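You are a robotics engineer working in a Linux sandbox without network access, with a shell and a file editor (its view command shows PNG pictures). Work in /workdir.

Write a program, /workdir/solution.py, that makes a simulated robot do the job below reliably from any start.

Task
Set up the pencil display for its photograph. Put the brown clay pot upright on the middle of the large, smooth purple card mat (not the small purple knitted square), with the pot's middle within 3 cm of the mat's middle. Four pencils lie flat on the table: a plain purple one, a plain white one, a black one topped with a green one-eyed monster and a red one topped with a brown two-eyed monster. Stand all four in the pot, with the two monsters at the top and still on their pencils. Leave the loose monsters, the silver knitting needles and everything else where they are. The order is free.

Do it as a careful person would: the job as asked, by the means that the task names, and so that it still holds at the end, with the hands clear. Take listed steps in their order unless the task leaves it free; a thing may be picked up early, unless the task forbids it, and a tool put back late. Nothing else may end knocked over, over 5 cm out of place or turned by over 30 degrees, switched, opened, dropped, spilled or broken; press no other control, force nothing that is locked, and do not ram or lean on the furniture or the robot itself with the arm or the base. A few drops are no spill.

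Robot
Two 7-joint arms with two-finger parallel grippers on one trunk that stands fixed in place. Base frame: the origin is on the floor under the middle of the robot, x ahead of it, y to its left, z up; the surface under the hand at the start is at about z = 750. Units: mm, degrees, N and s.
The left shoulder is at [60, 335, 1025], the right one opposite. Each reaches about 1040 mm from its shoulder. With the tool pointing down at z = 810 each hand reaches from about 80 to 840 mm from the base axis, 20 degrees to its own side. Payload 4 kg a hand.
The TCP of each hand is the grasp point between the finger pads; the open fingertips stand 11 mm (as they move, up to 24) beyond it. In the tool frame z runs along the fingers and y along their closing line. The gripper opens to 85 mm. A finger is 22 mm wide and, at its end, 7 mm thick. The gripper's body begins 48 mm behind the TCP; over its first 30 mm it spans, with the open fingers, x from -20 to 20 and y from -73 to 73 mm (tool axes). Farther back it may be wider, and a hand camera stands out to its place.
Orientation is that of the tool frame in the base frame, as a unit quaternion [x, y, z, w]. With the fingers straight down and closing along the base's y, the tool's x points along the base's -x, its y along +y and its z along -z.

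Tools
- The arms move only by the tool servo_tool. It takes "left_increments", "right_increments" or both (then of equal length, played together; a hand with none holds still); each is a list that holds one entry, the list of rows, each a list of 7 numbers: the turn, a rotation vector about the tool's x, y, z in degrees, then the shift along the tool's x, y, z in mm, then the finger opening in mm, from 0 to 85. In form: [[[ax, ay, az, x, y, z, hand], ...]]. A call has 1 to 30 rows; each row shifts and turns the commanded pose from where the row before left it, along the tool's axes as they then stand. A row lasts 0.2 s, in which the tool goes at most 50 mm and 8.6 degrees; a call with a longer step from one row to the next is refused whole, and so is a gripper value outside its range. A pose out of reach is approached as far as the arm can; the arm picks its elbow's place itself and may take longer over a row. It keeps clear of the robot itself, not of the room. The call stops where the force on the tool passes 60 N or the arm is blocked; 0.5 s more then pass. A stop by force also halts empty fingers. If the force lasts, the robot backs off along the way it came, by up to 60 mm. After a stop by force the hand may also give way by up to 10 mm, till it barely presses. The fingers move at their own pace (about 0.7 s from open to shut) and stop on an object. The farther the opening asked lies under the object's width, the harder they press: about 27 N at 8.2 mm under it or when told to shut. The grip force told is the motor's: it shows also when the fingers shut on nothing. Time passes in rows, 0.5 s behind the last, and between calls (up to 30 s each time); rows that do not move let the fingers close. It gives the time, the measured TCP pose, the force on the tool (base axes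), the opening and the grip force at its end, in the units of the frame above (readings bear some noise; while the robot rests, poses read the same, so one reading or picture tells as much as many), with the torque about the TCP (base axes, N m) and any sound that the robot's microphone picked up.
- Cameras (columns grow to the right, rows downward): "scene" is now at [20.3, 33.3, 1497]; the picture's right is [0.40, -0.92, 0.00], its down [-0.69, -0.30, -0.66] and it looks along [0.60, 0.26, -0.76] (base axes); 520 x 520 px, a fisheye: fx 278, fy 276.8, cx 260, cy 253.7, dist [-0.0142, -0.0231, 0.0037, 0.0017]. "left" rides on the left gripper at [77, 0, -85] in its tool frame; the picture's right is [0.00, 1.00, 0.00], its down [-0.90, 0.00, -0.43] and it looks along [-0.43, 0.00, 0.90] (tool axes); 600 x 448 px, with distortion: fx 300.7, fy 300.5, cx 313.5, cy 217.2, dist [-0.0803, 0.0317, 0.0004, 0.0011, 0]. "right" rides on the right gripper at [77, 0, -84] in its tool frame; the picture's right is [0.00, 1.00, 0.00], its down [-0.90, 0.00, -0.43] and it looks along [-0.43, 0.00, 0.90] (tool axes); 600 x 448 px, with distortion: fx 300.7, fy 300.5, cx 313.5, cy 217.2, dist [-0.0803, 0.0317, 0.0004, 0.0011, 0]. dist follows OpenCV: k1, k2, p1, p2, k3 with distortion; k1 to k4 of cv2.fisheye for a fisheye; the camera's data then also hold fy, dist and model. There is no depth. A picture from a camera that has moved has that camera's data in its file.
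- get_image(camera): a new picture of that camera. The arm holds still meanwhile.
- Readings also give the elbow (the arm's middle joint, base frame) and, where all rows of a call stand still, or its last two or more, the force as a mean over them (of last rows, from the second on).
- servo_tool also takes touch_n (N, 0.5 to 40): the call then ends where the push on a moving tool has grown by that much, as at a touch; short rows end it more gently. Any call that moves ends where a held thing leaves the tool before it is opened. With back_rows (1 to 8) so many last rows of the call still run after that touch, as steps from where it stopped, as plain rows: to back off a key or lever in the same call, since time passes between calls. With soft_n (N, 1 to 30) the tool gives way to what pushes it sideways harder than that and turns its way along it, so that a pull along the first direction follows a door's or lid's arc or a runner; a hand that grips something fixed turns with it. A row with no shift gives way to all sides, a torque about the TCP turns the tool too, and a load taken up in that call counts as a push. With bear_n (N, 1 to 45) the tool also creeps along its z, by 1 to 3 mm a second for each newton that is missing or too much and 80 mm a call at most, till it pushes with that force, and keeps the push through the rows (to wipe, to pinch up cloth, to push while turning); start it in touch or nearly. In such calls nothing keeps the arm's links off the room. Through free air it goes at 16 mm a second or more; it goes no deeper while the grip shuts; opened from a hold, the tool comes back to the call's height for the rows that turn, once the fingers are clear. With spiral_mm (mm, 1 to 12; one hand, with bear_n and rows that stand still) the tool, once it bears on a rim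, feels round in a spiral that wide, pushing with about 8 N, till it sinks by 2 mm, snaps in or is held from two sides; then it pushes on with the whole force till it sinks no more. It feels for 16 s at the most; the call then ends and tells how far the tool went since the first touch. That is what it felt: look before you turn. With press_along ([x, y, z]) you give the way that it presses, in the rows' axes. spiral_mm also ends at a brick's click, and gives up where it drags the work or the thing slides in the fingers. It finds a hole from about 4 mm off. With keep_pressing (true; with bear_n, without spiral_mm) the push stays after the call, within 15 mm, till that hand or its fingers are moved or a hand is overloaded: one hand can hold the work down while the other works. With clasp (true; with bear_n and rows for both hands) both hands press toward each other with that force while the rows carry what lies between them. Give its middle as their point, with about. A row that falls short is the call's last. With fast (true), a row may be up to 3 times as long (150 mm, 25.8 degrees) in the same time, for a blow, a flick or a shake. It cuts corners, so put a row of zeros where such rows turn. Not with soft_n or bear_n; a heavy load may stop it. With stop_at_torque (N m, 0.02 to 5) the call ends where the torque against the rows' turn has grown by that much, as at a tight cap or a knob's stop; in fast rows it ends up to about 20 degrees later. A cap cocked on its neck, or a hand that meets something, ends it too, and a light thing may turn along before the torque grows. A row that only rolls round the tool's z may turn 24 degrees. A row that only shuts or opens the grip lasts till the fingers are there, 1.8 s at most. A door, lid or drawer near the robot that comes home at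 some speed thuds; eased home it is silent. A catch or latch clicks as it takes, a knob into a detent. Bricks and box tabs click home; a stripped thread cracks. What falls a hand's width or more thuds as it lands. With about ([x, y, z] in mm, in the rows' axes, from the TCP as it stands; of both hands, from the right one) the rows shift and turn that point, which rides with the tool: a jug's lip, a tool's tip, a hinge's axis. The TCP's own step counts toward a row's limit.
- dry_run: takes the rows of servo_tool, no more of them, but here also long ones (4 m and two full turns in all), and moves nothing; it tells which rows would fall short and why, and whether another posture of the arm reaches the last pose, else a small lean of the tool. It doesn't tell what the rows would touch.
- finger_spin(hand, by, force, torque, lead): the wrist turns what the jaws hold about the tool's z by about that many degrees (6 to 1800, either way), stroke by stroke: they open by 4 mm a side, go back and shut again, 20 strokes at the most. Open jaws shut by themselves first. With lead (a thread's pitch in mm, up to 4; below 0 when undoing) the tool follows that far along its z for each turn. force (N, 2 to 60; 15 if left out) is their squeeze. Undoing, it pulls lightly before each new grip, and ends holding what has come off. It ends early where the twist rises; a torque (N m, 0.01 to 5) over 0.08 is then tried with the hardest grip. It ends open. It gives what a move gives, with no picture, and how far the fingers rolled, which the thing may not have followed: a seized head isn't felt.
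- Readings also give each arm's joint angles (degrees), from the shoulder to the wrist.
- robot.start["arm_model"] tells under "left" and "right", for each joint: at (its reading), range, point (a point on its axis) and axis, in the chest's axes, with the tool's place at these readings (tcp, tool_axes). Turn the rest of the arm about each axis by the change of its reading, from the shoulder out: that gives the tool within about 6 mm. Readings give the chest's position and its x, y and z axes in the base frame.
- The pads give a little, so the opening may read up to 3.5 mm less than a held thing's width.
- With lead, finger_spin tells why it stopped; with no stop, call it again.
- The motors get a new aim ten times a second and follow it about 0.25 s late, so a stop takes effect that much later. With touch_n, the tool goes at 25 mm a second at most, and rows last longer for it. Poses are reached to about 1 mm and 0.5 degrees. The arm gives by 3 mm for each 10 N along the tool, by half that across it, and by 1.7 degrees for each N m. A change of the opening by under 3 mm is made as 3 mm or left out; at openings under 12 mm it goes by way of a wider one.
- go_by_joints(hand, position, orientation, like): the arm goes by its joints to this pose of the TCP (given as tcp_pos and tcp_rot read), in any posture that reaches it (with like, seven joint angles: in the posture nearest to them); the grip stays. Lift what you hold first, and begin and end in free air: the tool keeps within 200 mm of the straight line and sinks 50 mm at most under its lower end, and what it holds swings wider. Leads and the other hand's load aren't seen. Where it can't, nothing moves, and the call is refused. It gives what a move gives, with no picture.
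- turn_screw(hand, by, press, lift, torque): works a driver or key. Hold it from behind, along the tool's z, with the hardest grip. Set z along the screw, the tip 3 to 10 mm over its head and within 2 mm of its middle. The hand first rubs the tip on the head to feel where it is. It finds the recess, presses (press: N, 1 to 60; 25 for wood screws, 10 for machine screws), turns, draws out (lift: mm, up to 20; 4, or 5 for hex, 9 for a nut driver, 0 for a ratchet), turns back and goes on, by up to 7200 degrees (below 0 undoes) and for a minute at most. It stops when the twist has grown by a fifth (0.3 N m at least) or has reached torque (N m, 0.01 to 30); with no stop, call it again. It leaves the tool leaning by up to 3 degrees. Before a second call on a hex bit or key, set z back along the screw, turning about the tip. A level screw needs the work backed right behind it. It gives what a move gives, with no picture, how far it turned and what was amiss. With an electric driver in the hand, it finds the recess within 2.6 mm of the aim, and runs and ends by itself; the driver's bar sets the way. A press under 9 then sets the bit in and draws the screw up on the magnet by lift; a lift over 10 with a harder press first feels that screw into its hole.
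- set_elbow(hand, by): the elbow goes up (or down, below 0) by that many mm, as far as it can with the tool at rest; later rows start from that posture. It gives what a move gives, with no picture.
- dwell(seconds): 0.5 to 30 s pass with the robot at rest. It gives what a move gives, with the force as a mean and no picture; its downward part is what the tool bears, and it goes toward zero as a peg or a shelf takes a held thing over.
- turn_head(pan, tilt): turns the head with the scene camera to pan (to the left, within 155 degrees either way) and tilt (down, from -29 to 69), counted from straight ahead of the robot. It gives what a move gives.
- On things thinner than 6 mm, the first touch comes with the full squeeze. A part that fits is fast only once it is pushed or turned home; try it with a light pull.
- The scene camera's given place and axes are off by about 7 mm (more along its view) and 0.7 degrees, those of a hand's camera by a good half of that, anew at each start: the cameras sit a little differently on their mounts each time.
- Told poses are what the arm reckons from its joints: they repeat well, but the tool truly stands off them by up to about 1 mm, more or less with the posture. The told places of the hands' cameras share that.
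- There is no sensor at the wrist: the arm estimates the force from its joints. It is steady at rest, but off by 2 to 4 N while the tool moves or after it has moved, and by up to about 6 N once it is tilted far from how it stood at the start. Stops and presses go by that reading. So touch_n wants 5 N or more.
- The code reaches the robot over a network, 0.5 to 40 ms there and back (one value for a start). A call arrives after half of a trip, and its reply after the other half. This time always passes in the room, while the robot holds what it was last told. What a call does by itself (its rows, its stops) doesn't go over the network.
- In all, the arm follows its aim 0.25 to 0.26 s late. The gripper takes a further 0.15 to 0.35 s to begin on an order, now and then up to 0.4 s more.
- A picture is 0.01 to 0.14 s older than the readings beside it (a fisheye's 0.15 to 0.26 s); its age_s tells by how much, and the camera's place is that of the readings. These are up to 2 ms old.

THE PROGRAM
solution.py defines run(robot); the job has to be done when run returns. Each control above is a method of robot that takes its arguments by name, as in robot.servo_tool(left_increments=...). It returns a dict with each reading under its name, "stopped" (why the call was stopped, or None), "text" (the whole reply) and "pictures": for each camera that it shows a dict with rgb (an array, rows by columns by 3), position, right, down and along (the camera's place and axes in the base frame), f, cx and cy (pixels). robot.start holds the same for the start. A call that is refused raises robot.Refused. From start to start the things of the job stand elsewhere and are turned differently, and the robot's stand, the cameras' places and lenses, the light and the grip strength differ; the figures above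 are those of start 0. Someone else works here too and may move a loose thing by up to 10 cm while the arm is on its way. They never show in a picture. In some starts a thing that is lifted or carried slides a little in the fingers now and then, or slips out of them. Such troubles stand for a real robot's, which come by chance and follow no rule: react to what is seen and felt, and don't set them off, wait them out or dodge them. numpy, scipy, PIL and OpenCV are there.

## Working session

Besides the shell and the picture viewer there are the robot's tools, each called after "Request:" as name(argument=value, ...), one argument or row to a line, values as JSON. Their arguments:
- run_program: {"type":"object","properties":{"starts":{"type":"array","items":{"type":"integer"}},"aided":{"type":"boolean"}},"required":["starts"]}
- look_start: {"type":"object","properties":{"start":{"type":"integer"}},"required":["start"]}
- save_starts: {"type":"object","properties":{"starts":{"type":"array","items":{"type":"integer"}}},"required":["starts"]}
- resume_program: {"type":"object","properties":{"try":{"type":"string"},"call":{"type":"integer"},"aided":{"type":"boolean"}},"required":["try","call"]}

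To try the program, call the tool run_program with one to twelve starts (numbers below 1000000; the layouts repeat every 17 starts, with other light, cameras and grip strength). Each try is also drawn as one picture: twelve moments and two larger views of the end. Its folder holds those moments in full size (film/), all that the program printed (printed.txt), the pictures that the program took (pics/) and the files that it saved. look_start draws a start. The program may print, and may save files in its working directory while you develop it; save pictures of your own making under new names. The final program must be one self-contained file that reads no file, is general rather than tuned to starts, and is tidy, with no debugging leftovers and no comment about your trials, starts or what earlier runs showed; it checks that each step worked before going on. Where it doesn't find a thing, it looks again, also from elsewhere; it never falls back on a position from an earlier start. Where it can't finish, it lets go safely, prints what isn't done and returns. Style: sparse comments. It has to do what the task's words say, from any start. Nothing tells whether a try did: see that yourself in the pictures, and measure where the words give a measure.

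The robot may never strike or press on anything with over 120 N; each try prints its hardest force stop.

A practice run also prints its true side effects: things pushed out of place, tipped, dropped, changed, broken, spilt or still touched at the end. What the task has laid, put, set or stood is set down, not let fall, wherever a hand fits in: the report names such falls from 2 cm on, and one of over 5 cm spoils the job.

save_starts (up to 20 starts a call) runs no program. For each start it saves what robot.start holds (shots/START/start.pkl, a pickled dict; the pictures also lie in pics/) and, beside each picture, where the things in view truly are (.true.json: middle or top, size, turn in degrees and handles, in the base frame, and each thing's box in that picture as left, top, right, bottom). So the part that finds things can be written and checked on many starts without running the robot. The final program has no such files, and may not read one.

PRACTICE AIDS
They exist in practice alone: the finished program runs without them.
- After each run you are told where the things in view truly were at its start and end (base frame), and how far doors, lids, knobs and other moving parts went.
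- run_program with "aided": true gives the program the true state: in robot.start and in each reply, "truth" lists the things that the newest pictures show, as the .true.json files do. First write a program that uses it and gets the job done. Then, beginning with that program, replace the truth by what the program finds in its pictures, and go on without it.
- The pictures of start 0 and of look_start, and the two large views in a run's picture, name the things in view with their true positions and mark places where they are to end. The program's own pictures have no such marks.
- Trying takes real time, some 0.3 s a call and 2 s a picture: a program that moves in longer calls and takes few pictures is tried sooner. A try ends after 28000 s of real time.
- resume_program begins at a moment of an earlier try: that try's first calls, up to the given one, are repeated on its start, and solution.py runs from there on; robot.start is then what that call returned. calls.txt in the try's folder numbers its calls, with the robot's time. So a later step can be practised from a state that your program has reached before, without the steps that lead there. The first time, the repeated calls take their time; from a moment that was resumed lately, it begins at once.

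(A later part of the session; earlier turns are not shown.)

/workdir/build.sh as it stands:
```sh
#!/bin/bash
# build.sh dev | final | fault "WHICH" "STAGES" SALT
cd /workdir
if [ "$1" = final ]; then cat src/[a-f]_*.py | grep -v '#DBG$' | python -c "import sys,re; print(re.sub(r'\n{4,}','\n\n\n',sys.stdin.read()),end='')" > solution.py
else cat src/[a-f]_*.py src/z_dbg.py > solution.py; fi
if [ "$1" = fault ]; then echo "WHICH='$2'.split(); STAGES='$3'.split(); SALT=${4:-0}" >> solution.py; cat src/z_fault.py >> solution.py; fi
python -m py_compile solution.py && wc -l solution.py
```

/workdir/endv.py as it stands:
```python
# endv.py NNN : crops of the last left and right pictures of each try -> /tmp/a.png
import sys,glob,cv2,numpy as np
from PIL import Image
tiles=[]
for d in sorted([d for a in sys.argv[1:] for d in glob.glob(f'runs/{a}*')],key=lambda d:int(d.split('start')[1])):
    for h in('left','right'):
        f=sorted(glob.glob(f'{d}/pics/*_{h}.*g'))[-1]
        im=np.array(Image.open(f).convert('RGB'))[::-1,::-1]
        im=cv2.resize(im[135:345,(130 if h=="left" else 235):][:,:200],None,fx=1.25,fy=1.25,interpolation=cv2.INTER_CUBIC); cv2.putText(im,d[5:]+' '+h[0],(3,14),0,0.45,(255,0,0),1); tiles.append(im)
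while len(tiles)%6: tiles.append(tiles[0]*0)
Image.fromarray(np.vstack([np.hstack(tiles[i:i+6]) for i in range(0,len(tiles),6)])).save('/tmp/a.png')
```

Request:
run_program(
  starts=[1001,1002,1003,1004,1005,1006,1007,1008,1009,1010],
)

```text
start 1001: the program ran to its end; ended at 309 s after 181 calls; force stops 0; side effects: none; picture: runs/022_start1001/film.png
truly, at the start (base frame, mm): clay pot middle [600.0, -157.0, 783.0], turned 97.0 degrees; display mat middle [836.0, -50.0, 751.0], turned -90.0 degrees; blunt pencil middle [520.0, 65.0, 754.0], turned -90.0 degrees; clay pot top [600.0, -157.0, 755.0], turned 97.0 degrees; blunt pencil middle [440.0, -190.0, 754.0], turned -90.0 degrees; pencil middle [413.0, -14.0, 761.0], turned -14.0 degrees; pencil middle [309.0, -75.0, 759.0], turned -92.0 degrees; row counter button middle [560.0, 185.0, 774.0], slid to -0.0 (shut 0.0, open 4.0); row counter middle [570.0, 185.0, 761.0], turned -90.0 degrees; yarn oddment middle [520.0, 250.0, 766.0], turned -90.0 degrees; knitting mill crank middle [590.0, 381.0, 918.0], turned to 0.0 degrees (shut 0.0, open 360.0); yarn oddment middle [580.0, 262.0, 766.0], turned -40.0 degrees; yarn strand middle [634.0, 95.0, 751.0]; three-eyed monster topper middle [538.0, -261.0, 771.0], turned -76.0 degrees; yarn oddment middle [640.0, 250.0, 766.0], turned 10.0 degrees; eyeless monster topper middle [535.0, -359.0, 766.0], turned -98.0 degrees
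truly, at the end (base frame, mm): clay pot middle [839.0, -51.0, 784.0], turned 94.0 degrees; display mat middle [836.0, -50.0, 751.0], turned -90.0 degrees; blunt pencil middle [848.0, -28.0, 822.0], turned -112.0 degrees; clay pot top [839.0, -51.0, 756.0], turned 94.0 degrees; blunt pencil middle [854.0, -33.0, 823.0], turned -125.0 degrees; pencil middle [854.0, -63.0, 814.0], turned -8.0 degrees; pencil middle [835.0, -26.0, 823.0], turned 135.0 degrees; knitting mill crank middle [590.0, 381.0, 918.0], turned to 0.0 degrees (shut 0.0, open 360.0); needle ring middle [590.0, 495.0, 901.0], turned to 0.0 degrees (shut 0.0, open 360.0); eyeless monster topper middle [535.0, -359.0, 766.0], turned -98.0 degrees; yarn oddment middle [520.0, 250.0, 766.0], turned -90.0 degrees; three-eyed monster topper middle [538.0, -261.0, 771.0], turned -76.0 degrees; yarn oddment middle [580.0, 262.0, 766.0], turned -40.0 degrees; knitted square middle [526.0, -484.0, 753.0], its own corners [[487.0, -431.0, 754.0], [494.0, -532.0, 753.0], [563.0, -537.0, 753.0], [556.0, -437.0, 753.0]], 100% lying open; eyeless monster topper middle [629.0, -356.0, 766.0], turned -80.0 degrees; shaggy monster topper middle [638.0, -285.0, 773.0], turned -110.0 degrees
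truly, parts that move: row counter button slides from 0 (shut) to 4 (open) mm: -0 at the start, -0 to -0 on the way, -0 at the end; knitting mill crank turns from 0 (shut) to 360 (open) degrees: 0 at the start, 0 to 0 on the way, 0 at the end; needle ring turns from 0 (shut) to 360 (open) degrees: 0 at the start, 0 to 0 on the way, 0 at the end; counter reset button slides from 0 (shut) to 4 (open) mm: -0 at the start, -0 to -0 on the way, -0 at the end
The display is set up.

start 1002: the program ran to its end; ended at 311 s after 180 calls; force stops 0; side effects: none; picture: runs/022_start1002/film.png
truly, at the start (base frame, mm): clay pot middle [562.0, -119.0, 783.0], turned -27.0 degrees; display mat middle [836.0, 0.0, 751.0], turned -90.0 degrees; blunt pencil middle [520.0, 115.0, 754.0], turned -90.0 degrees; clay pot top [562.0, -119.0, 755.0], turned -27.0 degrees; blunt pencil middle [440.0, -140.0, 754.0], turned -90.0 degrees; pencil middle [413.0, 36.0, 761.0], turned -14.0 degrees; pencil middle [309.0, -25.0, 759.0], turned -92.0 degrees; three-eyed monster topper middle [538.0, -211.0, 771.0], turned -76.0 degrees; eyeless monster topper middle [535.0, -309.0, 766.0], turned -98.0 degrees; row counter button middle [560.0, 235.0, 774.0], slid to -0.0 (shut 0.0, open 4.0); shaggy monster topper middle [638.0, -235.0, 773.0], turned -110.0 degrees; eyeless monster topper middle [629.0, -305.0, 766.0], turned -80.0 degrees; row counter middle [570.0, 235.0, 761.0], turned -90.0 degrees; yarn oddment middle [520.0, 300.0, 766.0], turned -90.0 degrees; knitting mill crank middle [590.0, 431.0, 918.0], turned to 0.0 degrees (shut 0.0, open 360.0); yarn oddment middle [580.0, 312.0, 766.0], turned -40.0 degrees
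truly, at the end (base frame, mm): clay pot middle [838.0, 1.0, 784.0], turned -28.0 degrees; display mat middle [836.0, 0.0, 751.0], turned -90.0 degrees; blunt pencil middle [851.0, 21.0, 822.0], turned 116.0 degrees; clay pot top [838.0, 1.0, 756.0], turned -28.0 degrees; pencil middle [852.0, -11.0, 813.0], turned -19.0 degrees; pencil middle [834.0, 26.0, 824.0], turned 142.0 degrees; knitting mill crank middle [590.0, 431.0, 918.0], turned to 0.0 degrees (shut 0.0, open 360.0); needle ring middle [590.0, 545.0, 901.0], turned to 0.0 degrees (shut 0.0, open 360.0); yarn oddment middle [520.0, 300.0, 766.0], turned -90.0 degrees; eyeless monster topper middle [535.0, -309.0, 766.0], turned -98.0 degrees; yarn oddment middle [580.0, 312.0, 766.0], turned -40.0 degrees; knitted square middle [526.0, -434.0, 753.0], its own corners [[487.0, -381.0, 754.0], [494.0, -481.0, 753.0], [563.0, -487.0, 753.0], [556.0, -387.0, 753.0]], 100% lying open; three-eyed monster topper middle [538.0, -211.0, 771.0], turned -76.0 degrees; row counter middle [570.0, 235.0, 761.0], turned -90.0 degrees; eyeless monster topper middle [629.0, -305.0, 766.0], turned -80.0 degrees; yarn oddment middle [640.0, 300.0, 766.0], turned 10.0 degrees
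truly, parts that move: row counter button slides from 0 (shut) to 4 (open) mm: -0 at the start, -0 to -0 on the way, -0 at the end; knitting mill crank turns from 0 (shut) to 360 (open) degrees: 0 at the start, 0 to 0 on the way, 0 at the end; needle ring turns from 0 (shut) to 360 (open) degrees: 0 at the start, 0 to 0 on the way, 0 at the end; counter reset button slides from 0 (shut) to 4 (open) mm: -0 at the start, -0 to -0 on the way, -0 at the end
The display is set up.

start 1003: the program ran to its end; ended at 327 s after 183 calls; force stops 0; side effects: none; picture: runs/022_start1003/film.png
truly, at the start (base frame, mm): clay pot middle [573.0, -104.0, 783.0], turned -60.0 degrees; display mat middle [836.0, 0.0, 751.0], turned -90.0 degrees; blunt pencil middle [520.0, 115.0, 754.0], turned -90.0 degrees; clay pot top [573.0, -104.0, 755.0], turned -60.0 degrees; blunt pencil middle [440.0, -140.0, 754.0], turned -90.0 degrees; pencil middle [413.0, 36.0, 761.0], turned -14.0 degrees; pencil middle [309.0, -25.0, 759.0], turned -92.0 degrees; three-eyed monster topper middle [538.0, -211.0, 771.0], turned -76.0 degrees; eyeless monster topper middle [535.0, -309.0, 766.0], turned -98.0 degrees; shaggy monster topper middle [638.0, -235.0, 773.0], turned -110.0 degrees; eyeless monster topper middle [629.0, -306.0, 766.0], turned -80.0 degrees; one-eyed monster topper middle [403.0, -26.0, 765.0], turned -14.0 degrees; row counter button middle [560.0, 235.0, 774.0], slid to -0.0 (shut 0.0, open 4.0); knitted square middle [526.0, -434.0, 753.0], its own corners [[487.0, -381.0, 754.0], [494.0, -482.0, 753.0], [563.0, -487.0, 753.0], [556.0, -387.0, 753.0]], 100% lying open; row counter middle [570.0, 235.0, 761.0], turned -90.0 degrees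; yarn oddment middle [520.0, 300.0, 766.0], turned -90.0 degrees
truly, at the end (base frame, mm): clay pot middle [835.0, 2.0, 784.0], turned -59.0 degrees; display mat middle [836.0, 0.0, 751.0], turned -90.0 degrees; blunt pencil middle [847.0, 23.0, 821.0], turned 177.0 degrees; clay pot top [835.0, 2.0, 756.0], turned -59.0 degrees; blunt pencil middle [861.0, 3.0, 824.0], turned 170.0 degrees; pencil middle [832.0, -16.0, 812.0], turned 18.0 degrees; pencil middle [829.0, 26.0, 824.0], turned 110.0 degrees; knitting mill crank middle [590.0, 431.0, 918.0], turned to 0.0 degrees (shut 0.0, open 360.0); needle ring middle [590.0, 545.0, 901.0], turned to 0.0 degrees (shut 0.0, open 360.0); yarn oddment middle [520.0, 300.0, 766.0], turned -90.0 degrees; eyeless monster topper middle [535.0, -309.0, 766.0], turned -98.0 degrees; yarn oddment middle [580.0, 312.0, 766.0], turned -40.0 degrees; knitted square middle [526.0, -434.0, 753.0], its own corners [[487.0, -381.0, 754.0], [494.0, -482.0, 753.0], [563.0, -487.0, 753.0], [556.0, -387.0, 753.0]], 100% lying open; three-eyed monster topper middle [538.0, -211.0, 771.0], turned -76.0 degrees; row counter middle [570.0, 235.0, 761.0], turned -90.0 degrees; eyeless monster topper middle [629.0, -306.0, 766.0], turned -80.0 degrees
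truly, parts that move: row counter button slides from 0 (shut) to 4 (open) mm: -0 at the start, -0 to -0 on the way, -0 at the end; knitting mill crank turns from 0 (shut) to 360 (open) degrees: 0 at the start, 0 to 0 on the way, 0 at the end; needle ring turns from 0 (shut) to 360 (open) degrees: 0 at the start, 0 to 0 on the way, 0 at the end
The display is set up.

start 1004: the program ran to its end; ended at 312 s after 180 calls; force stops 0; side effects: none; picture: runs/022_start1004/film.png
truly, at the start (base frame, mm): clay pot middle [627.0, 57.0, 783.0], turned -46.0 degrees; display mat middle [836.0, 50.0, 751.0], turned -90.0 degrees; blunt pencil middle [520.0, 165.0, 754.0], turned -90.0 degrees; clay pot top [627.0, 57.0, 755.0], turned -46.0 degrees; blunt pencil middle [440.0, -90.0, 754.0], turned -90.0 degrees; pencil middle [413.0, 86.0, 761.0], turned -14.0 degrees; pencil middle [309.0, 25.0, 759.0], turned -92.0 degrees; knitting mill crank middle [590.0, 481.0, 918.0], turned to 0.0 degrees (shut 0.0, open 360.0); row counter button middle [560.0, 285.0, 774.0], slid to -0.0 (shut 0.0, open 4.0); yarn oddment middle [520.0, 350.0, 766.0], turned -90.0 degrees; yarn oddment middle [580.0, 362.0, 766.0], turned -40.0 degrees; row counter middle [570.0, 285.0, 761.0], turned -90.0 degrees; yarn oddment middle [640.0, 350.0, 766.0], turned 10.0 degrees; three-eyed monster topper middle [538.0, -161.0, 771.0], turned -76.0 degrees; needle ring middle [590.0, 595.0, 901.0], turned to 0.0 degrees (shut 0.0, open 360.0); yarn strand middle [634.0, 195.0, 751.0]
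truly, at the end (base frame, mm): clay pot middle [832.0, 50.0, 784.0], turned -51.0 degrees; display mat middle [836.0, 50.0, 751.0], turned -90.0 degrees; blunt pencil middle [843.0, 72.0, 823.0], turned 180.0 degrees; clay pot top [832.0, 50.0, 756.0], turned -51.0 degrees; blunt pencil middle [851.0, 66.0, 823.0], turned -146.0 degrees; pencil middle [842.0, 32.0, 816.0], turned -23.0 degrees; pencil middle [827.0, 74.0, 822.0], turned 124.0 degrees; knitting mill crank middle [590.0, 481.0, 918.0], turned to 0.0 degrees (shut 0.0, open 360.0); yarn oddment middle [520.0, 350.0, 766.0], turned -90.0 degrees; eyeless monster topper middle [535.0, -259.0, 766.0], turned -98.0 degrees; knitted square middle [526.0, -384.0, 753.0], its own corners [[487.0, -331.0, 754.0], [494.0, -432.0, 753.0], [563.0, -437.0, 753.0], [556.0, -337.0, 753.0]], 100% lying open; needle ring middle [590.0, 595.0, 901.0], turned to 0.0 degrees (shut 0.0, open 360.0); yarn oddment middle [580.0, 362.0, 766.0], turned -40.0 degrees; row counter middle [570.0, 285.0, 761.0], turned -90.0 degrees; knitted eye middle [510.0, -485.0, 764.0], turned -90.0 degrees; knitted eye middle [550.0, -485.0, 764.0], turned 60.0 degrees
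truly, parts that move: knitting mill crank turns from 0 (shut) to 360 (open) degrees: 0 at the start, 0 to 0 on the way, 0 at the end; row counter button slides from 0 (shut) to 4 (open) mm: -0 at the start, -0 to -0 on the way, -0 at the end; needle ring turns from 0 (shut) to 360 (open) degrees: 0 at the start, 0 to 0 on the way, 0 at the end
The display is set up.

start 1005: the program ran to its end; ended at 349 s after 199 calls; force stops 0; side effects: none; picture: runs/022_start1005/film.png
truly, at the start (base frame, mm): clay pot middle [543.0, -56.0, 783.0], turned 98.0 degrees; display mat middle [836.0, 50.0, 751.0], turned -90.0 degrees; blunt pencil middle [520.0, 165.0, 754.0], turned -90.0 degrees; clay pot top [543.0, -56.0, 755.0], turned 98.0 degrees; blunt pencil middle [440.0, -90.0, 754.0], turned -90.0 degrees; pencil middle [413.0, 86.0, 761.0], turned -14.0 degrees; pencil middle [309.0, 25.0, 759.0], turned -92.0 degrees; three-eyed monster topper middle [538.0, -161.0, 771.0], turned -76.0 degrees; row counter button middle [560.0, 285.0, 774.0], slid to -0.0 (shut 0.0, open 4.0); eyeless monster topper middle [535.0, -259.0, 766.0], turned -98.0 degrees; row counter middle [570.0, 285.0, 761.0], turned -90.0 degrees; yarn oddment middle [520.0, 350.0, 766.0], turned -90.0 degrees; shaggy monster topper middle [638.0, -185.0, 773.0], turned -110.0 degrees; knitting mill crank middle [590.0, 481.0, 918.0], turned to 0.0 degrees (shut 0.0, open 360.0); eyeless monster topper middle [629.0, -256.0, 766.0], turned -80.0 degrees; yarn oddment middle [580.0, 362.0, 766.0], turned -40.0 degrees
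truly, at the end (base frame, mm): clay pot middle [836.0, 50.0, 784.0], turned 100.0 degrees; display mat middle [836.0, 50.0, 751.0], turned -90.0 degrees; blunt pencil middle [849.0, 70.0, 821.0], turned -125.0 degrees; clay pot top [836.0, 50.0, 756.0], turned 100.0 degrees; blunt pencil middle [861.0, 54.0, 825.0], turned 150.0 degrees; pencil middle [835.0, 33.0, 812.0], turned -26.0 degrees; pencil middle [832.0, 75.0, 823.0], turned 131.0 degrees; knitting mill crank middle [590.0, 481.0, 918.0], turned to 0.0 degrees (shut 0.0, open 360.0); yarn oddment middle [520.0, 350.0, 766.0], turned -90.0 degrees; eyeless monster topper middle [535.0, -259.0, 766.0], turned -98.0 degrees; knitted square middle [526.0, -384.0, 753.0], its own corners [[487.0, -331.0, 754.0], [494.0, -432.0, 753.0], [563.0, -437.0, 753.0], [556.0, -337.0, 753.0]], 100% lying open; needle ring middle [590.0, 595.0, 901.0], turned to 0.0 degrees (shut 0.0, open 360.0); yarn oddment middle [580.0, 362.0, 766.0], turned -40.0 degrees; row counter middle [570.0, 285.0, 761.0], turned -90.0 degrees; knitted eye middle [510.0, -485.0, 764.0], turned -90.0 degrees; knitted eye middle [550.0, -485.0, 764.0], turned 60.0 degrees
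truly, parts that move: row counter button slides from 0 (shut) to 4 (open) mm: -0 at the start, -0 to -0 on the way, -0 at the end; knitting mill crank turns from 0 (shut) to 360 (open) degrees: 0 at the start, 0 to 0 on the way, 0 at the end; needle ring turns from 0 (shut) to 360 (open) degrees: 0 at the start, 0 to 0 on the way, 0 at the end
The display is set up.

start 1006: the program ran to its end; ended at 311 s after 177 calls; force stops 0; side effects: none; picture: runs/022_start1006/film.png
truly, at the start (base frame, mm): clay pot middle [692.0, -107.0, 783.0], turned 175.0 degrees; display mat middle [886.0, -50.0, 751.0], turned -90.0 degrees; blunt pencil middle [570.0, 65.0, 754.0], turned -90.0 degrees; clay pot top [692.0, -107.0, 755.0], turned 175.0 degrees; blunt pencil middle [490.0, -190.0, 754.0], turned -90.0 degrees; pencil middle [463.0, -14.0, 761.0], turned -14.0 degrees; pencil middle [359.0, -75.0, 759.0], turned -92.0 degrees; three-eyed monster topper middle [588.0, -261.0, 771.0], turned -76.0 degrees; eyeless monster topper middle [585.0, -359.0, 766.0], turned -98.0 degrees; row counter button middle [610.0, 185.0, 774.0], slid to -0.0 (shut 0.0, open 4.0); shaggy monster topper middle [688.0, -285.0, 773.0], turned -110.0 degrees; eyeless monster topper middle [679.0, -356.0, 766.0], turned -80.0 degrees; yarn oddment middle [570.0, 250.0, 766.0], turned -90.0 degrees; row counter middle [620.0, 185.0, 761.0], turned -90.0 degrees; knitting mill crank middle [640.0, 381.0, 918.0], turned to 0.0 degrees (shut 0.0, open 360.0); yarn oddment middle [630.0, 262.0, 766.0], turned -40.0 degrees
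truly, at the end (base frame, mm): clay pot middle [888.0, -49.0, 784.0], turned 175.0 degrees; display mat middle [886.0, -50.0, 751.0], turned -90.0 degrees; blunt pencil middle [897.0, -26.0, 823.0], turned 129.0 degrees; clay pot top [888.0, -49.0, 756.0], turned 175.0 degrees; blunt pencil middle [905.0, -29.0, 824.0], turned -126.0 degrees; pencil middle [902.0, -61.0, 813.0], turned 14.0 degrees; pencil middle [883.0, -24.0, 823.0], turned 144.0 degrees; knitting mill crank middle [640.0, 381.0, 918.0], turned to 0.0 degrees (shut 0.0, open 360.0); needle ring middle [640.0, 495.0, 901.0], turned to 0.0 degrees (shut 0.0, open 360.0); eyeless monster topper middle [585.0, -359.0, 766.0], turned -98.0 degrees; yarn oddment middle [570.0, 250.0, 766.0], turned -90.0 degrees; three-eyed monster topper middle [588.0, -261.0, 771.0], turned -76.0 degrees; yarn oddment middle [630.0, 262.0, 766.0], turned -40.0 degrees; knitted square middle [576.0, -484.0, 753.0], its own corners [[537.0, -431.0, 754.0], [544.0, -532.0, 753.0], [613.0, -537.0, 753.0], [606.0, -437.0, 753.0]], 100% lying open; eyeless monster topper middle [679.0, -356.0, 766.0], turned -80.0 degrees; row counter middle [620.0, 185.0, 761.0], turned -90.0 degrees
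truly, parts that move: row counter button slides from 0 (shut) to 4 (open) mm: -0 at the start, -0 to -0 on the way, -0 at the end; knitting mill crank turns from 0 (shut) to 360 (open) degrees: 0 at the start, 0 to 0 on the way, 0 at the end; needle ring turns from 0 (shut) to 360 (open) degrees: 0 at the start, 0 to 0 on the way, 0 at the end
The display is set up.

start 1007: the program ran to its end; ended at 311 s after 183 calls; force stops 0; side effects: none; picture: runs/022_start1007/film.png
truly, at the start (base frame, mm): clay pot middle [702.0, -98.0, 783.0], turned -158.0 degrees; display mat middle [886.0, 0.0, 751.0], turned -90.0 degrees; blunt pencil middle [570.0, 115.0, 754.0], turned -90.0 degrees; clay pot top [702.0, -98.0, 755.0], turned -158.0 degrees; blunt pencil middle [490.0, -140.0, 754.0], turned -90.0 degrees; pencil middle [463.0, 36.0, 761.0], turned -14.0 degrees; pencil middle [359.0, -25.0, 759.0], turned -92.0 degrees; row counter button middle [610.0, 235.0, 774.0], slid to -0.0 (shut 0.0, open 4.0); row counter middle [620.0, 235.0, 761.0], turned -90.0 degrees; three-eyed monster topper middle [588.0, -211.0, 771.0], turned -76.0 degrees; one-eyed monster topper middle [453.0, -26.0, 765.0], turned -14.0 degrees; yarn oddment middle [570.0, 300.0, 766.0], turned -90.0 degrees; eyeless monster topper middle [585.0, -309.0, 766.0], turned -98.0 degrees; yarn strand middle [684.0, 145.0, 751.0]; yarn oddment middle [630.0, 312.0, 766.0], turned -40.0 degrees; yarn oddment middle [690.0, 300.0, 766.0], turned 10.0 degrees
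truly, at the end (base frame, mm): clay pot middle [883.0, 2.0, 784.0], turned -155.0 degrees; display mat middle [886.0, 0.0, 751.0], turned -90.0 degrees; blunt pencil middle [887.0, 26.0, 824.0], turned 139.0 degrees; clay pot top [883.0, 2.0, 756.0], turned -155.0 degrees; blunt pencil middle [896.0, 25.0, 824.0], turned -47.0 degrees; pencil middle [895.0, -11.0, 812.0], turned 6.0 degrees; pencil middle [872.0, 25.0, 824.0], turned 161.0 degrees; knitting mill crank middle [640.0, 431.0, 918.0], turned to 0.0 degrees (shut 0.0, open 360.0); needle ring middle [640.0, 545.0, 901.0], turned to 0.0 degrees (shut 0.0, open 360.0); yarn oddment middle [570.0, 300.0, 766.0], turned -90.0 degrees; eyeless monster topper middle [585.0, -309.0, 766.0], turned -98.0 degrees; knitted square middle [576.0, -434.0, 753.0], its own corners [[537.0, -381.0, 754.0], [544.0, -482.0, 753.0], [613.0, -487.0, 753.0], [606.0, -387.0, 753.0]], 100% lying open; three-eyed monster topper middle [588.0, -211.0, 771.0], turned -76.0 degrees; yarn oddment middle [630.0, 312.0, 766.0], turned -40.0 degrees; row counter middle [620.0, 235.0, 761.0], turned -90.0 degrees; knitted eye middle [560.0, -535.0, 764.0], turned -90.0 degrees
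truly, parts that move: row counter button slides from 0 (shut) to 4 (open) mm: -0 at the start, -0 to -0 on the way, -0 at the end; knitting mill crank turns from 0 (shut) to 360 (open) degrees: 0 at the start, 0 to 0 on the way, 0 at the end; needle ring turns from 0 (shut) to 360 (open) degrees: 0 at the start, 0 to 0 on the way, 0 at the end
The display is set up.

start 1008: the program ran to its end; ended at 312 s after 185 calls; force stops 0; side effects: none; picture: runs/022_start1008/film.png
truly, at the start (base frame, mm): clay pot middle [547.0, -150.0, 783.0], turned -78.0 degrees; display mat middle [836.0, -50.0, 751.0], turned -90.0 degrees; blunt pencil middle [520.0, 65.0, 754.0], turned -90.0 degrees; clay pot top [547.0, -150.0, 755.0], turned -78.0 degrees; blunt pencil middle [440.0, -190.0, 754.0], turned -90.0 degrees; pencil middle [413.0, -14.0, 761.0], turned -14.0 degrees; pencil middle [309.0, -75.0, 759.0], turned -92.0 degrees; eyeless monster topper middle [535.0, -359.0, 766.0], turned -98.0 degrees; eyeless monster topper middle [629.0, -356.0, 766.0], turned -80.0 degrees; three-eyed monster topper middle [538.0, -261.0, 771.0], turned -76.0 degrees; knitted square middle [526.0, -484.0, 753.0], its own corners [[487.0, -431.0, 754.0], [494.0, -532.0, 753.0], [563.0, -537.0, 753.0], [556.0, -437.0, 753.0]], 100% lying open; shaggy monster topper middle [638.0, -285.0, 773.0], turned -110.0 degrees; knitted square middle [620.0, -490.0, 753.0], its own corners [[590.0, -431.0, 753.0], [580.0, -531.0, 753.0], [647.0, -549.0, 755.0], [658.0, -449.0, 753.0]], 100% lying open; stuffing wad middle [717.0, -374.0, 759.0]; stuffing wad middle [720.0, -434.0, 762.0]; knitted eye middle [550.0, -585.0, 764.0], turned 60.0 degrees
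truly, at the end (base frame, mm): clay pot middle [836.0, -49.0, 784.0], turned -78.0 degrees; display mat middle [836.0, -50.0, 751.0], turned -90.0 degrees; blunt pencil middle [844.0, -27.0, 823.0], turned 128.0 degrees; clay pot top [836.0, -49.0, 756.0], turned -78.0 degrees; blunt pencil middle [852.0, -30.0, 824.0], turned -111.0 degrees; pencil middle [848.0, -63.0, 812.0], turned 12.0 degrees; pencil middle [823.0, -28.0, 822.0], turned 109.0 degrees; knitting mill crank middle [590.0, 381.0, 918.0], turned to 0.0 degrees (shut 0.0, open 360.0); needle ring middle [590.0, 495.0, 901.0], turned to 0.0 degrees (shut 0.0, open 360.0); eyeless monster topper middle [535.0, -359.0, 766.0], turned -98.0 degrees; yarn oddment middle [520.0, 250.0, 766.0], turned -90.0 degrees; three-eyed monster topper middle [538.0, -261.0, 771.0], turned -76.0 degrees; yarn oddment middle [580.0, 262.0, 766.0], turned -40.0 degrees; knitted square middle [526.0, -484.0, 753.0], its own corners [[487.0, -431.0, 754.0], [494.0, -532.0, 753.0], [563.0, -537.0, 753.0], [556.0, -437.0, 753.0]], 100% lying open; eyeless monster topper middle [629.0, -356.0, 766.0], turned -80.0 degrees; shaggy monster topper middle [638.0, -285.0, 773.0], turned -110.0 degrees
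truly, parts that move: knitting mill crank turns from 0 (shut) to 360 (open) degrees: 0 at the start, 0 to 0 on the way, 0 at the end; needle ring turns from 0 (shut) to 360 (open) degrees: 0 at the start, 0 to 0 on the way, 0 at the end; row counter button slides from 0 (shut) to 4 (open) mm: -0 at the start, -0 to -0 on the way, -0 at the end; counter reset button slides from 0 (shut) to 4 (open) mm: -0 at the start, -0 to -0 on the way, -0 at the end
The display is set up.

start 1009: the program ran to its end; ended at 305 s after 178 calls; force stops 0; side effects: none; picture: runs/022_start1009/film.png
truly, at the start (base frame, mm): clay pot middle [562.0, -28.0, 783.0], turned -128.0 degrees; display mat middle [836.0, 0.0, 751.0], turned -90.0 degrees; blunt pencil middle [520.0, 115.0, 754.0], turned -90.0 degrees; clay pot top [562.0, -28.0, 755.0], turned -128.0 degrees; blunt pencil middle [440.0, -140.0, 754.0], turned -90.0 degrees; pencil middle [413.0, 36.0, 761.0], turned -14.0 degrees; pencil middle [309.0, -25.0, 759.0], turned -92.0 degrees; eyeless monster topper middle [535.0, -309.0, 766.0], turned -98.0 degrees; three-eyed monster topper middle [538.0, -211.0, 771.0], turned -76.0 degrees; eyeless monster topper middle [629.0, -306.0, 766.0], turned -80.0 degrees; shaggy monster topper middle [638.0, -235.0, 773.0], turned -110.0 degrees; knitted square middle [526.0, -434.0, 753.0], its own corners [[487.0, -381.0, 754.0], [494.0, -482.0, 753.0], [563.0, -487.0, 753.0], [556.0, -387.0, 753.0]], 100% lying open; stuffing wad middle [717.0, -324.0, 759.0]; knitted square middle [620.0, -440.0, 753.0], its own corners [[590.0, -381.0, 753.0], [580.0, -481.0, 753.0], [647.0, -499.0, 755.0], [658.0, -399.0, 753.0]], 100% lying open;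 stuffing wad middle [720.0, -384.0, 762.0]; glue stick cap middle [800.0, -385.0, 830.0], turned -75.0 degrees
truly, at the end (base frame, mm): clay pot middle [839.0, 1.0, 784.0], turned -128.0 degrees; display mat middle [836.0, 0.0, 751.0], turned -90.0 degrees; blunt pencil middle [845.0, 25.0, 823.0], turned 79.0 degrees; clay pot top [839.0, 1.0, 756.0], turned -128.0 degrees; blunt pencil middle [854.0, 22.0, 824.0], turned -108.0 degrees; pencil middle [851.0, -12.0, 812.0], turned -6.0 degrees; pencil middle [826.0, 22.0, 823.0], turned 102.0 degrees; knitting mill crank middle [590.0, 431.0, 918.0], turned to 0.0 degrees (shut 0.0, open 360.0); needle ring middle [590.0, 545.0, 901.0], turned to 0.0 degrees (shut 0.0, open 360.0); yarn oddment middle [520.0, 300.0, 766.0], turned -90.0 degrees; eyeless monster topper middle [535.0, -309.0, 766.0], turned -98.0 degrees; yarn oddment middle [580.0, 312.0, 766.0], turned -40.0 degrees; knitted square middle [526.0, -434.0, 753.0], its own corners [[487.0, -381.0, 754.0], [494.0, -482.0, 753.0], [563.0, -487.0, 753.0], [556.0, -387.0, 753.0]], 100% lying open; three-eyed monster topper middle [538.0, -211.0, 771.0], turned -76.0 degrees; row counter middle [570.0, 235.0, 761.0], turned -90.0 degrees; eyeless monster topper middle [629.0, -306.0, 766.0], turned -80.0 degrees
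truly, parts that move: knitting mill crank turns from 0 (shut) to 360 (open) degrees: 0 at the start, 0 to 0 on the way, 0 at the end; needle ring turns from 0 (shut) to 360 (open) degrees: 0 at the start, 0 to 0 on the way, 0 at the end; row counter button slides from 0 (shut) to 4 (open) mm: -0 at the start, -0 to -0 on the way, -0 at the end; counter reset button slides from 0 (shut) to 4 (open) mm: -0 at the start, -0 to -0 on the way, -0 at the end
The display is set up.

start 1010: the program ran to its end; ended at 304 s after 178 calls; force stops 0; side effects: none; picture: runs/022_start1010/film.png
truly, at the start (base frame, mm): clay pot middle [587.0, -112.0, 783.0], turned -22.0 degrees; display mat middle [836.0, 0.0, 751.0], turned -90.0 degrees; blunt pencil middle [520.0, 115.0, 754.0], turned -90.0 degrees; clay pot top [587.0, -112.0, 755.0], turned -22.0 degrees; blunt pencil middle [440.0, -140.0, 754.0], turned -90.0 degrees; pencil middle [413.0, 36.0, 761.0], turned -14.0 degrees; pencil middle [309.0, -25.0, 759.0], turned -92.0 degrees; row counter button middle [560.0, 235.0, 774.0], slid to -0.0 (shut 0.0, open 4.0); row counter middle [570.0, 235.0, 761.0], turned -90.0 degrees; yarn oddment middle [520.0, 300.0, 766.0], turned -90.0 degrees; yarn strand middle [634.0, 145.0, 751.0]; three-eyed monster topper middle [538.0, -211.0, 771.0], turned -76.0 degrees; yarn oddment middle [580.0, 312.0, 766.0], turned -40.0 degrees; eyeless monster topper middle [535.0, -309.0, 766.0], turned -98.0 degrees; yarn oddment middle [640.0, 300.0, 766.0], turned 10.0 degrees; knitting mill crank middle [590.0, 431.0, 918.0], turned to 0.0 degrees (shut 0.0, open 360.0)
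truly, at the end (base frame, mm): clay pot middle [833.0, 2.0, 784.0], turned -25.0 degrees; display mat middle [836.0, 0.0, 751.0], turned -90.0 degrees; blunt pencil middle [838.0, 25.0, 823.0], turned -43.0 degrees; clay pot top [833.0, 2.0, 756.0], turned -25.0 degrees; blunt pencil middle [848.0, 22.0, 823.0], turned -60.0 degrees; pencil middle [849.0, -13.0, 815.0], turned -44.0 degrees; pencil middle [828.0, 22.0, 824.0], turned 133.0 degrees; knitting mill crank middle [590.0, 431.0, 918.0], turned to 0.0 degrees (shut 0.0, open 360.0); needle ring middle [590.0, 545.0, 901.0], turned to 0.0 degrees (shut 0.0, open 360.0); yarn oddment middle [520.0, 300.0, 766.0], turned -90.0 degrees; eyeless monster topper middle [535.0, -309.0, 766.0], turned -98.0 degrees; yarn oddment middle [580.0, 312.0, 766.0], turned -40.0 degrees; knitted square middle [526.0, -434.0, 753.0], its own corners [[487.0, -381.0, 754.0], [494.0, -482.0, 753.0], [563.0, -487.0, 753.0], [556.0, -387.0, 753.0]], 100% lying open; three-eyed monster topper middle [538.0, -211.0, 771.0], turned -76.0 degrees; row counter middle [570.0, 235.0, 761.0], turned -90.0 degrees; eyeless monster topper middle [629.0, -306.0, 766.0], turned -80.0 degrees
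truly, parts that move: row counter button slides from 0 (shut) to 4 (open) mm: -0 at the start, -0 to -0 on the way, -0 at the end; knitting mill crank turns from 0 (shut) to 360 (open) degrees: 0 at the start, 0 to 0 on the way, 0 at the end; needle ring turns from 0 (shut) to 360 (open) degrees: 0 at the start, 0 to 0 on the way, 0 at the end
The display is set up.
```

```bash
cd /workdir && python endv.py 022; ls runs/022_start1005; wc -l runs/022_start1005/calls.txt; head -5 runs/022_start1005/calls.txt | cut -c1-250
```

```text
calls.txt
film
film.png
pics
printed.txt
solution.py
199 runs/022_start1005/calls.txt
1 8.1 s go_by_joints
2 19.2 s go_by_joints
3 19.2 s get_image
4 21.7 s go_by_joints
5 21.7 s get_image
```

View /tmp/a.png

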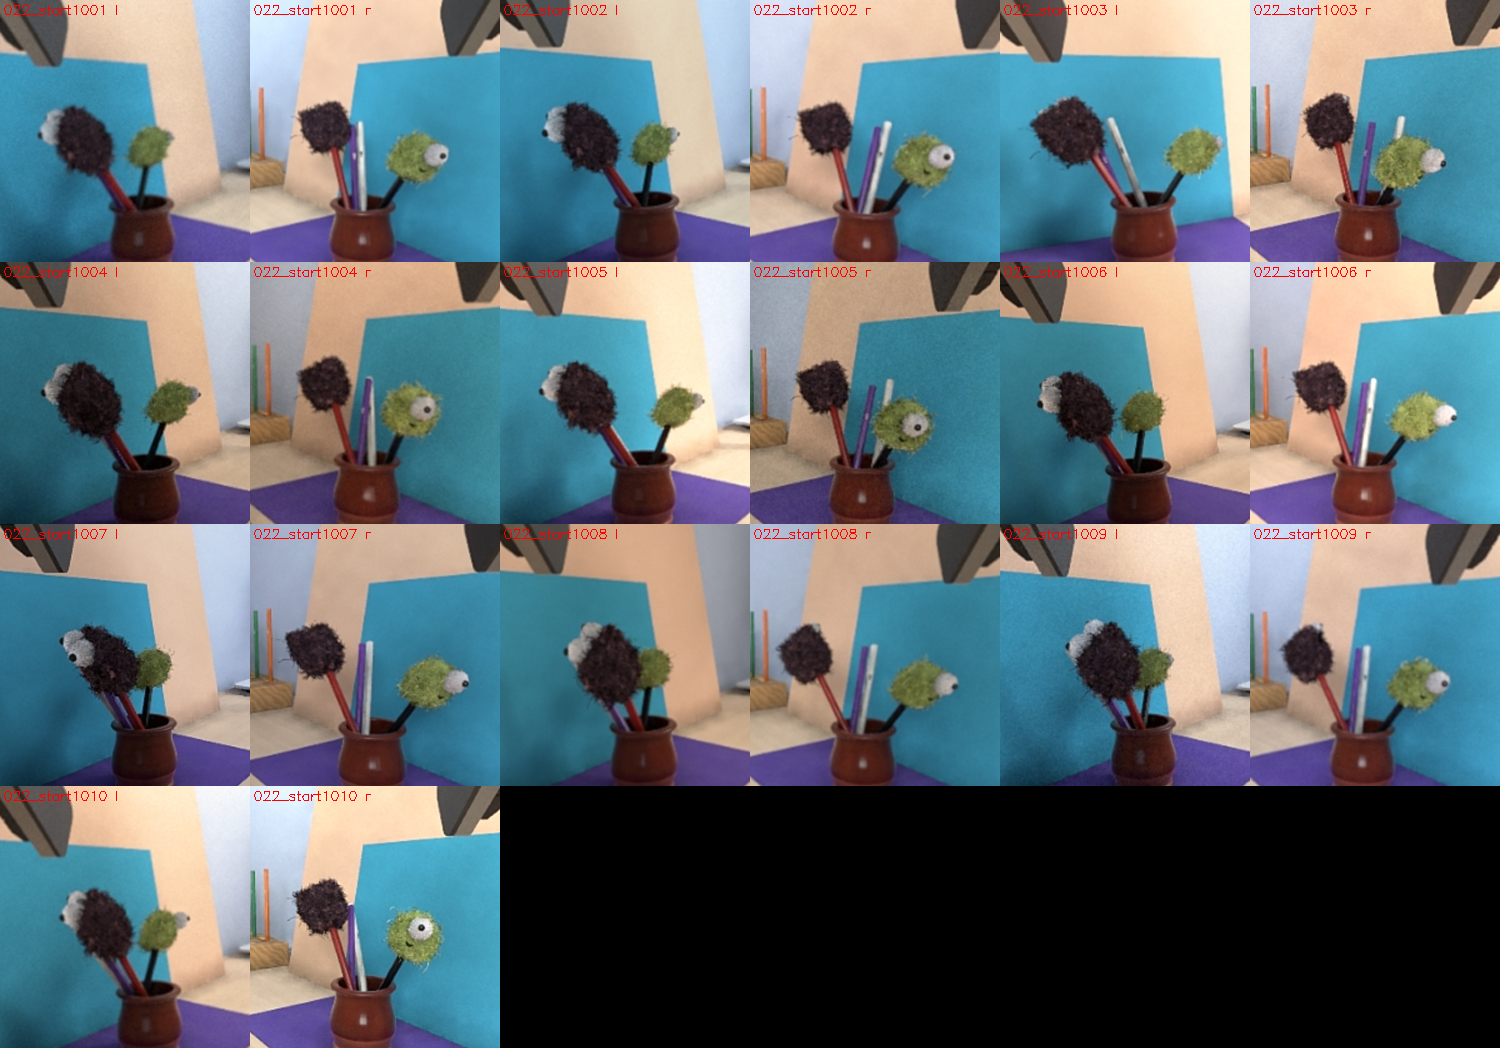

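View /workdir/runs/022_start1002/film.png

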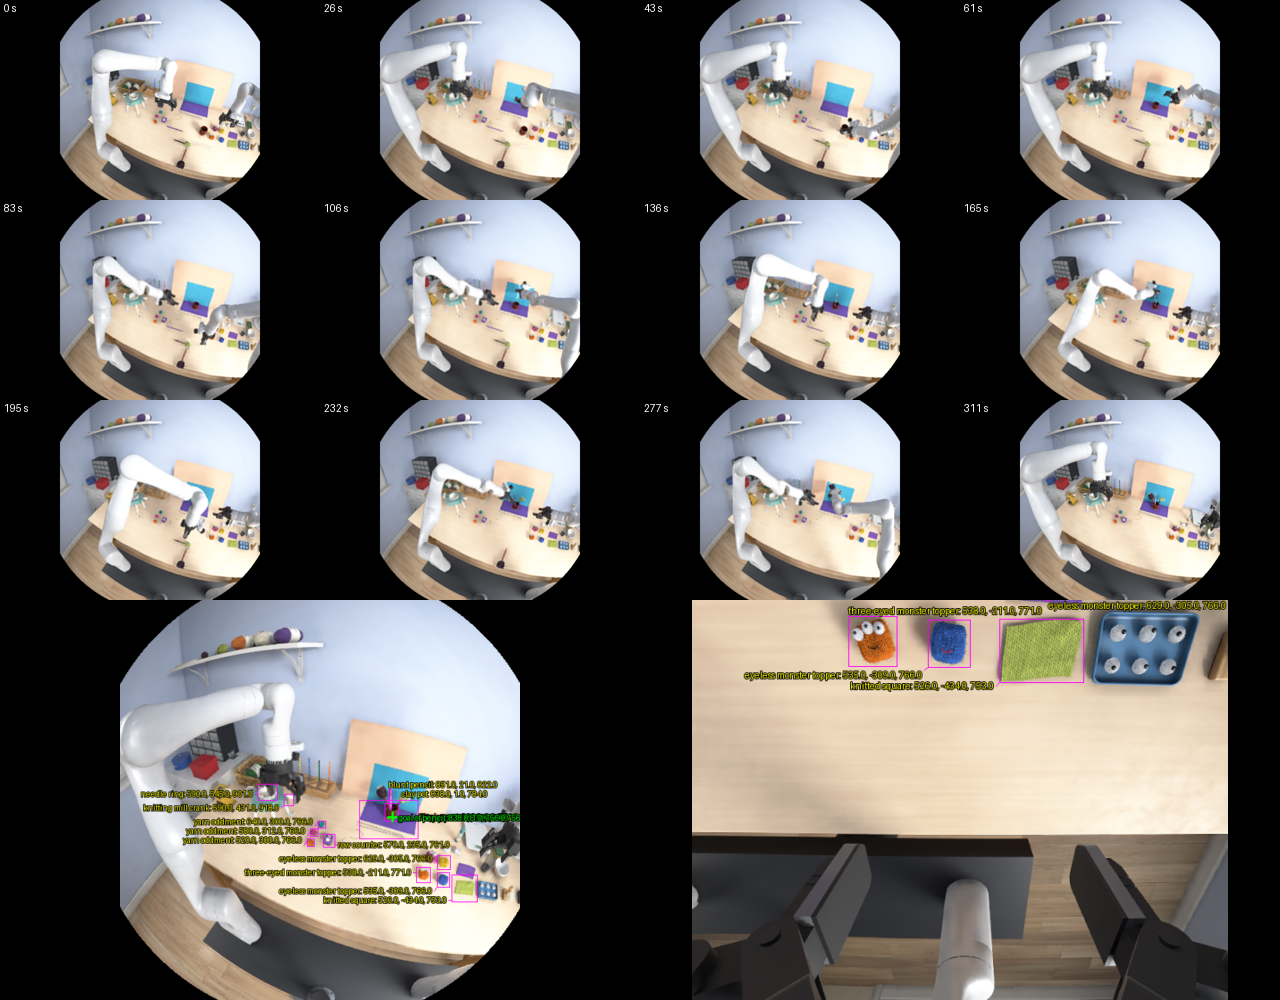

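```bash
cd /workdir && ./build.sh dev
```

```text
1356 solution.py
```

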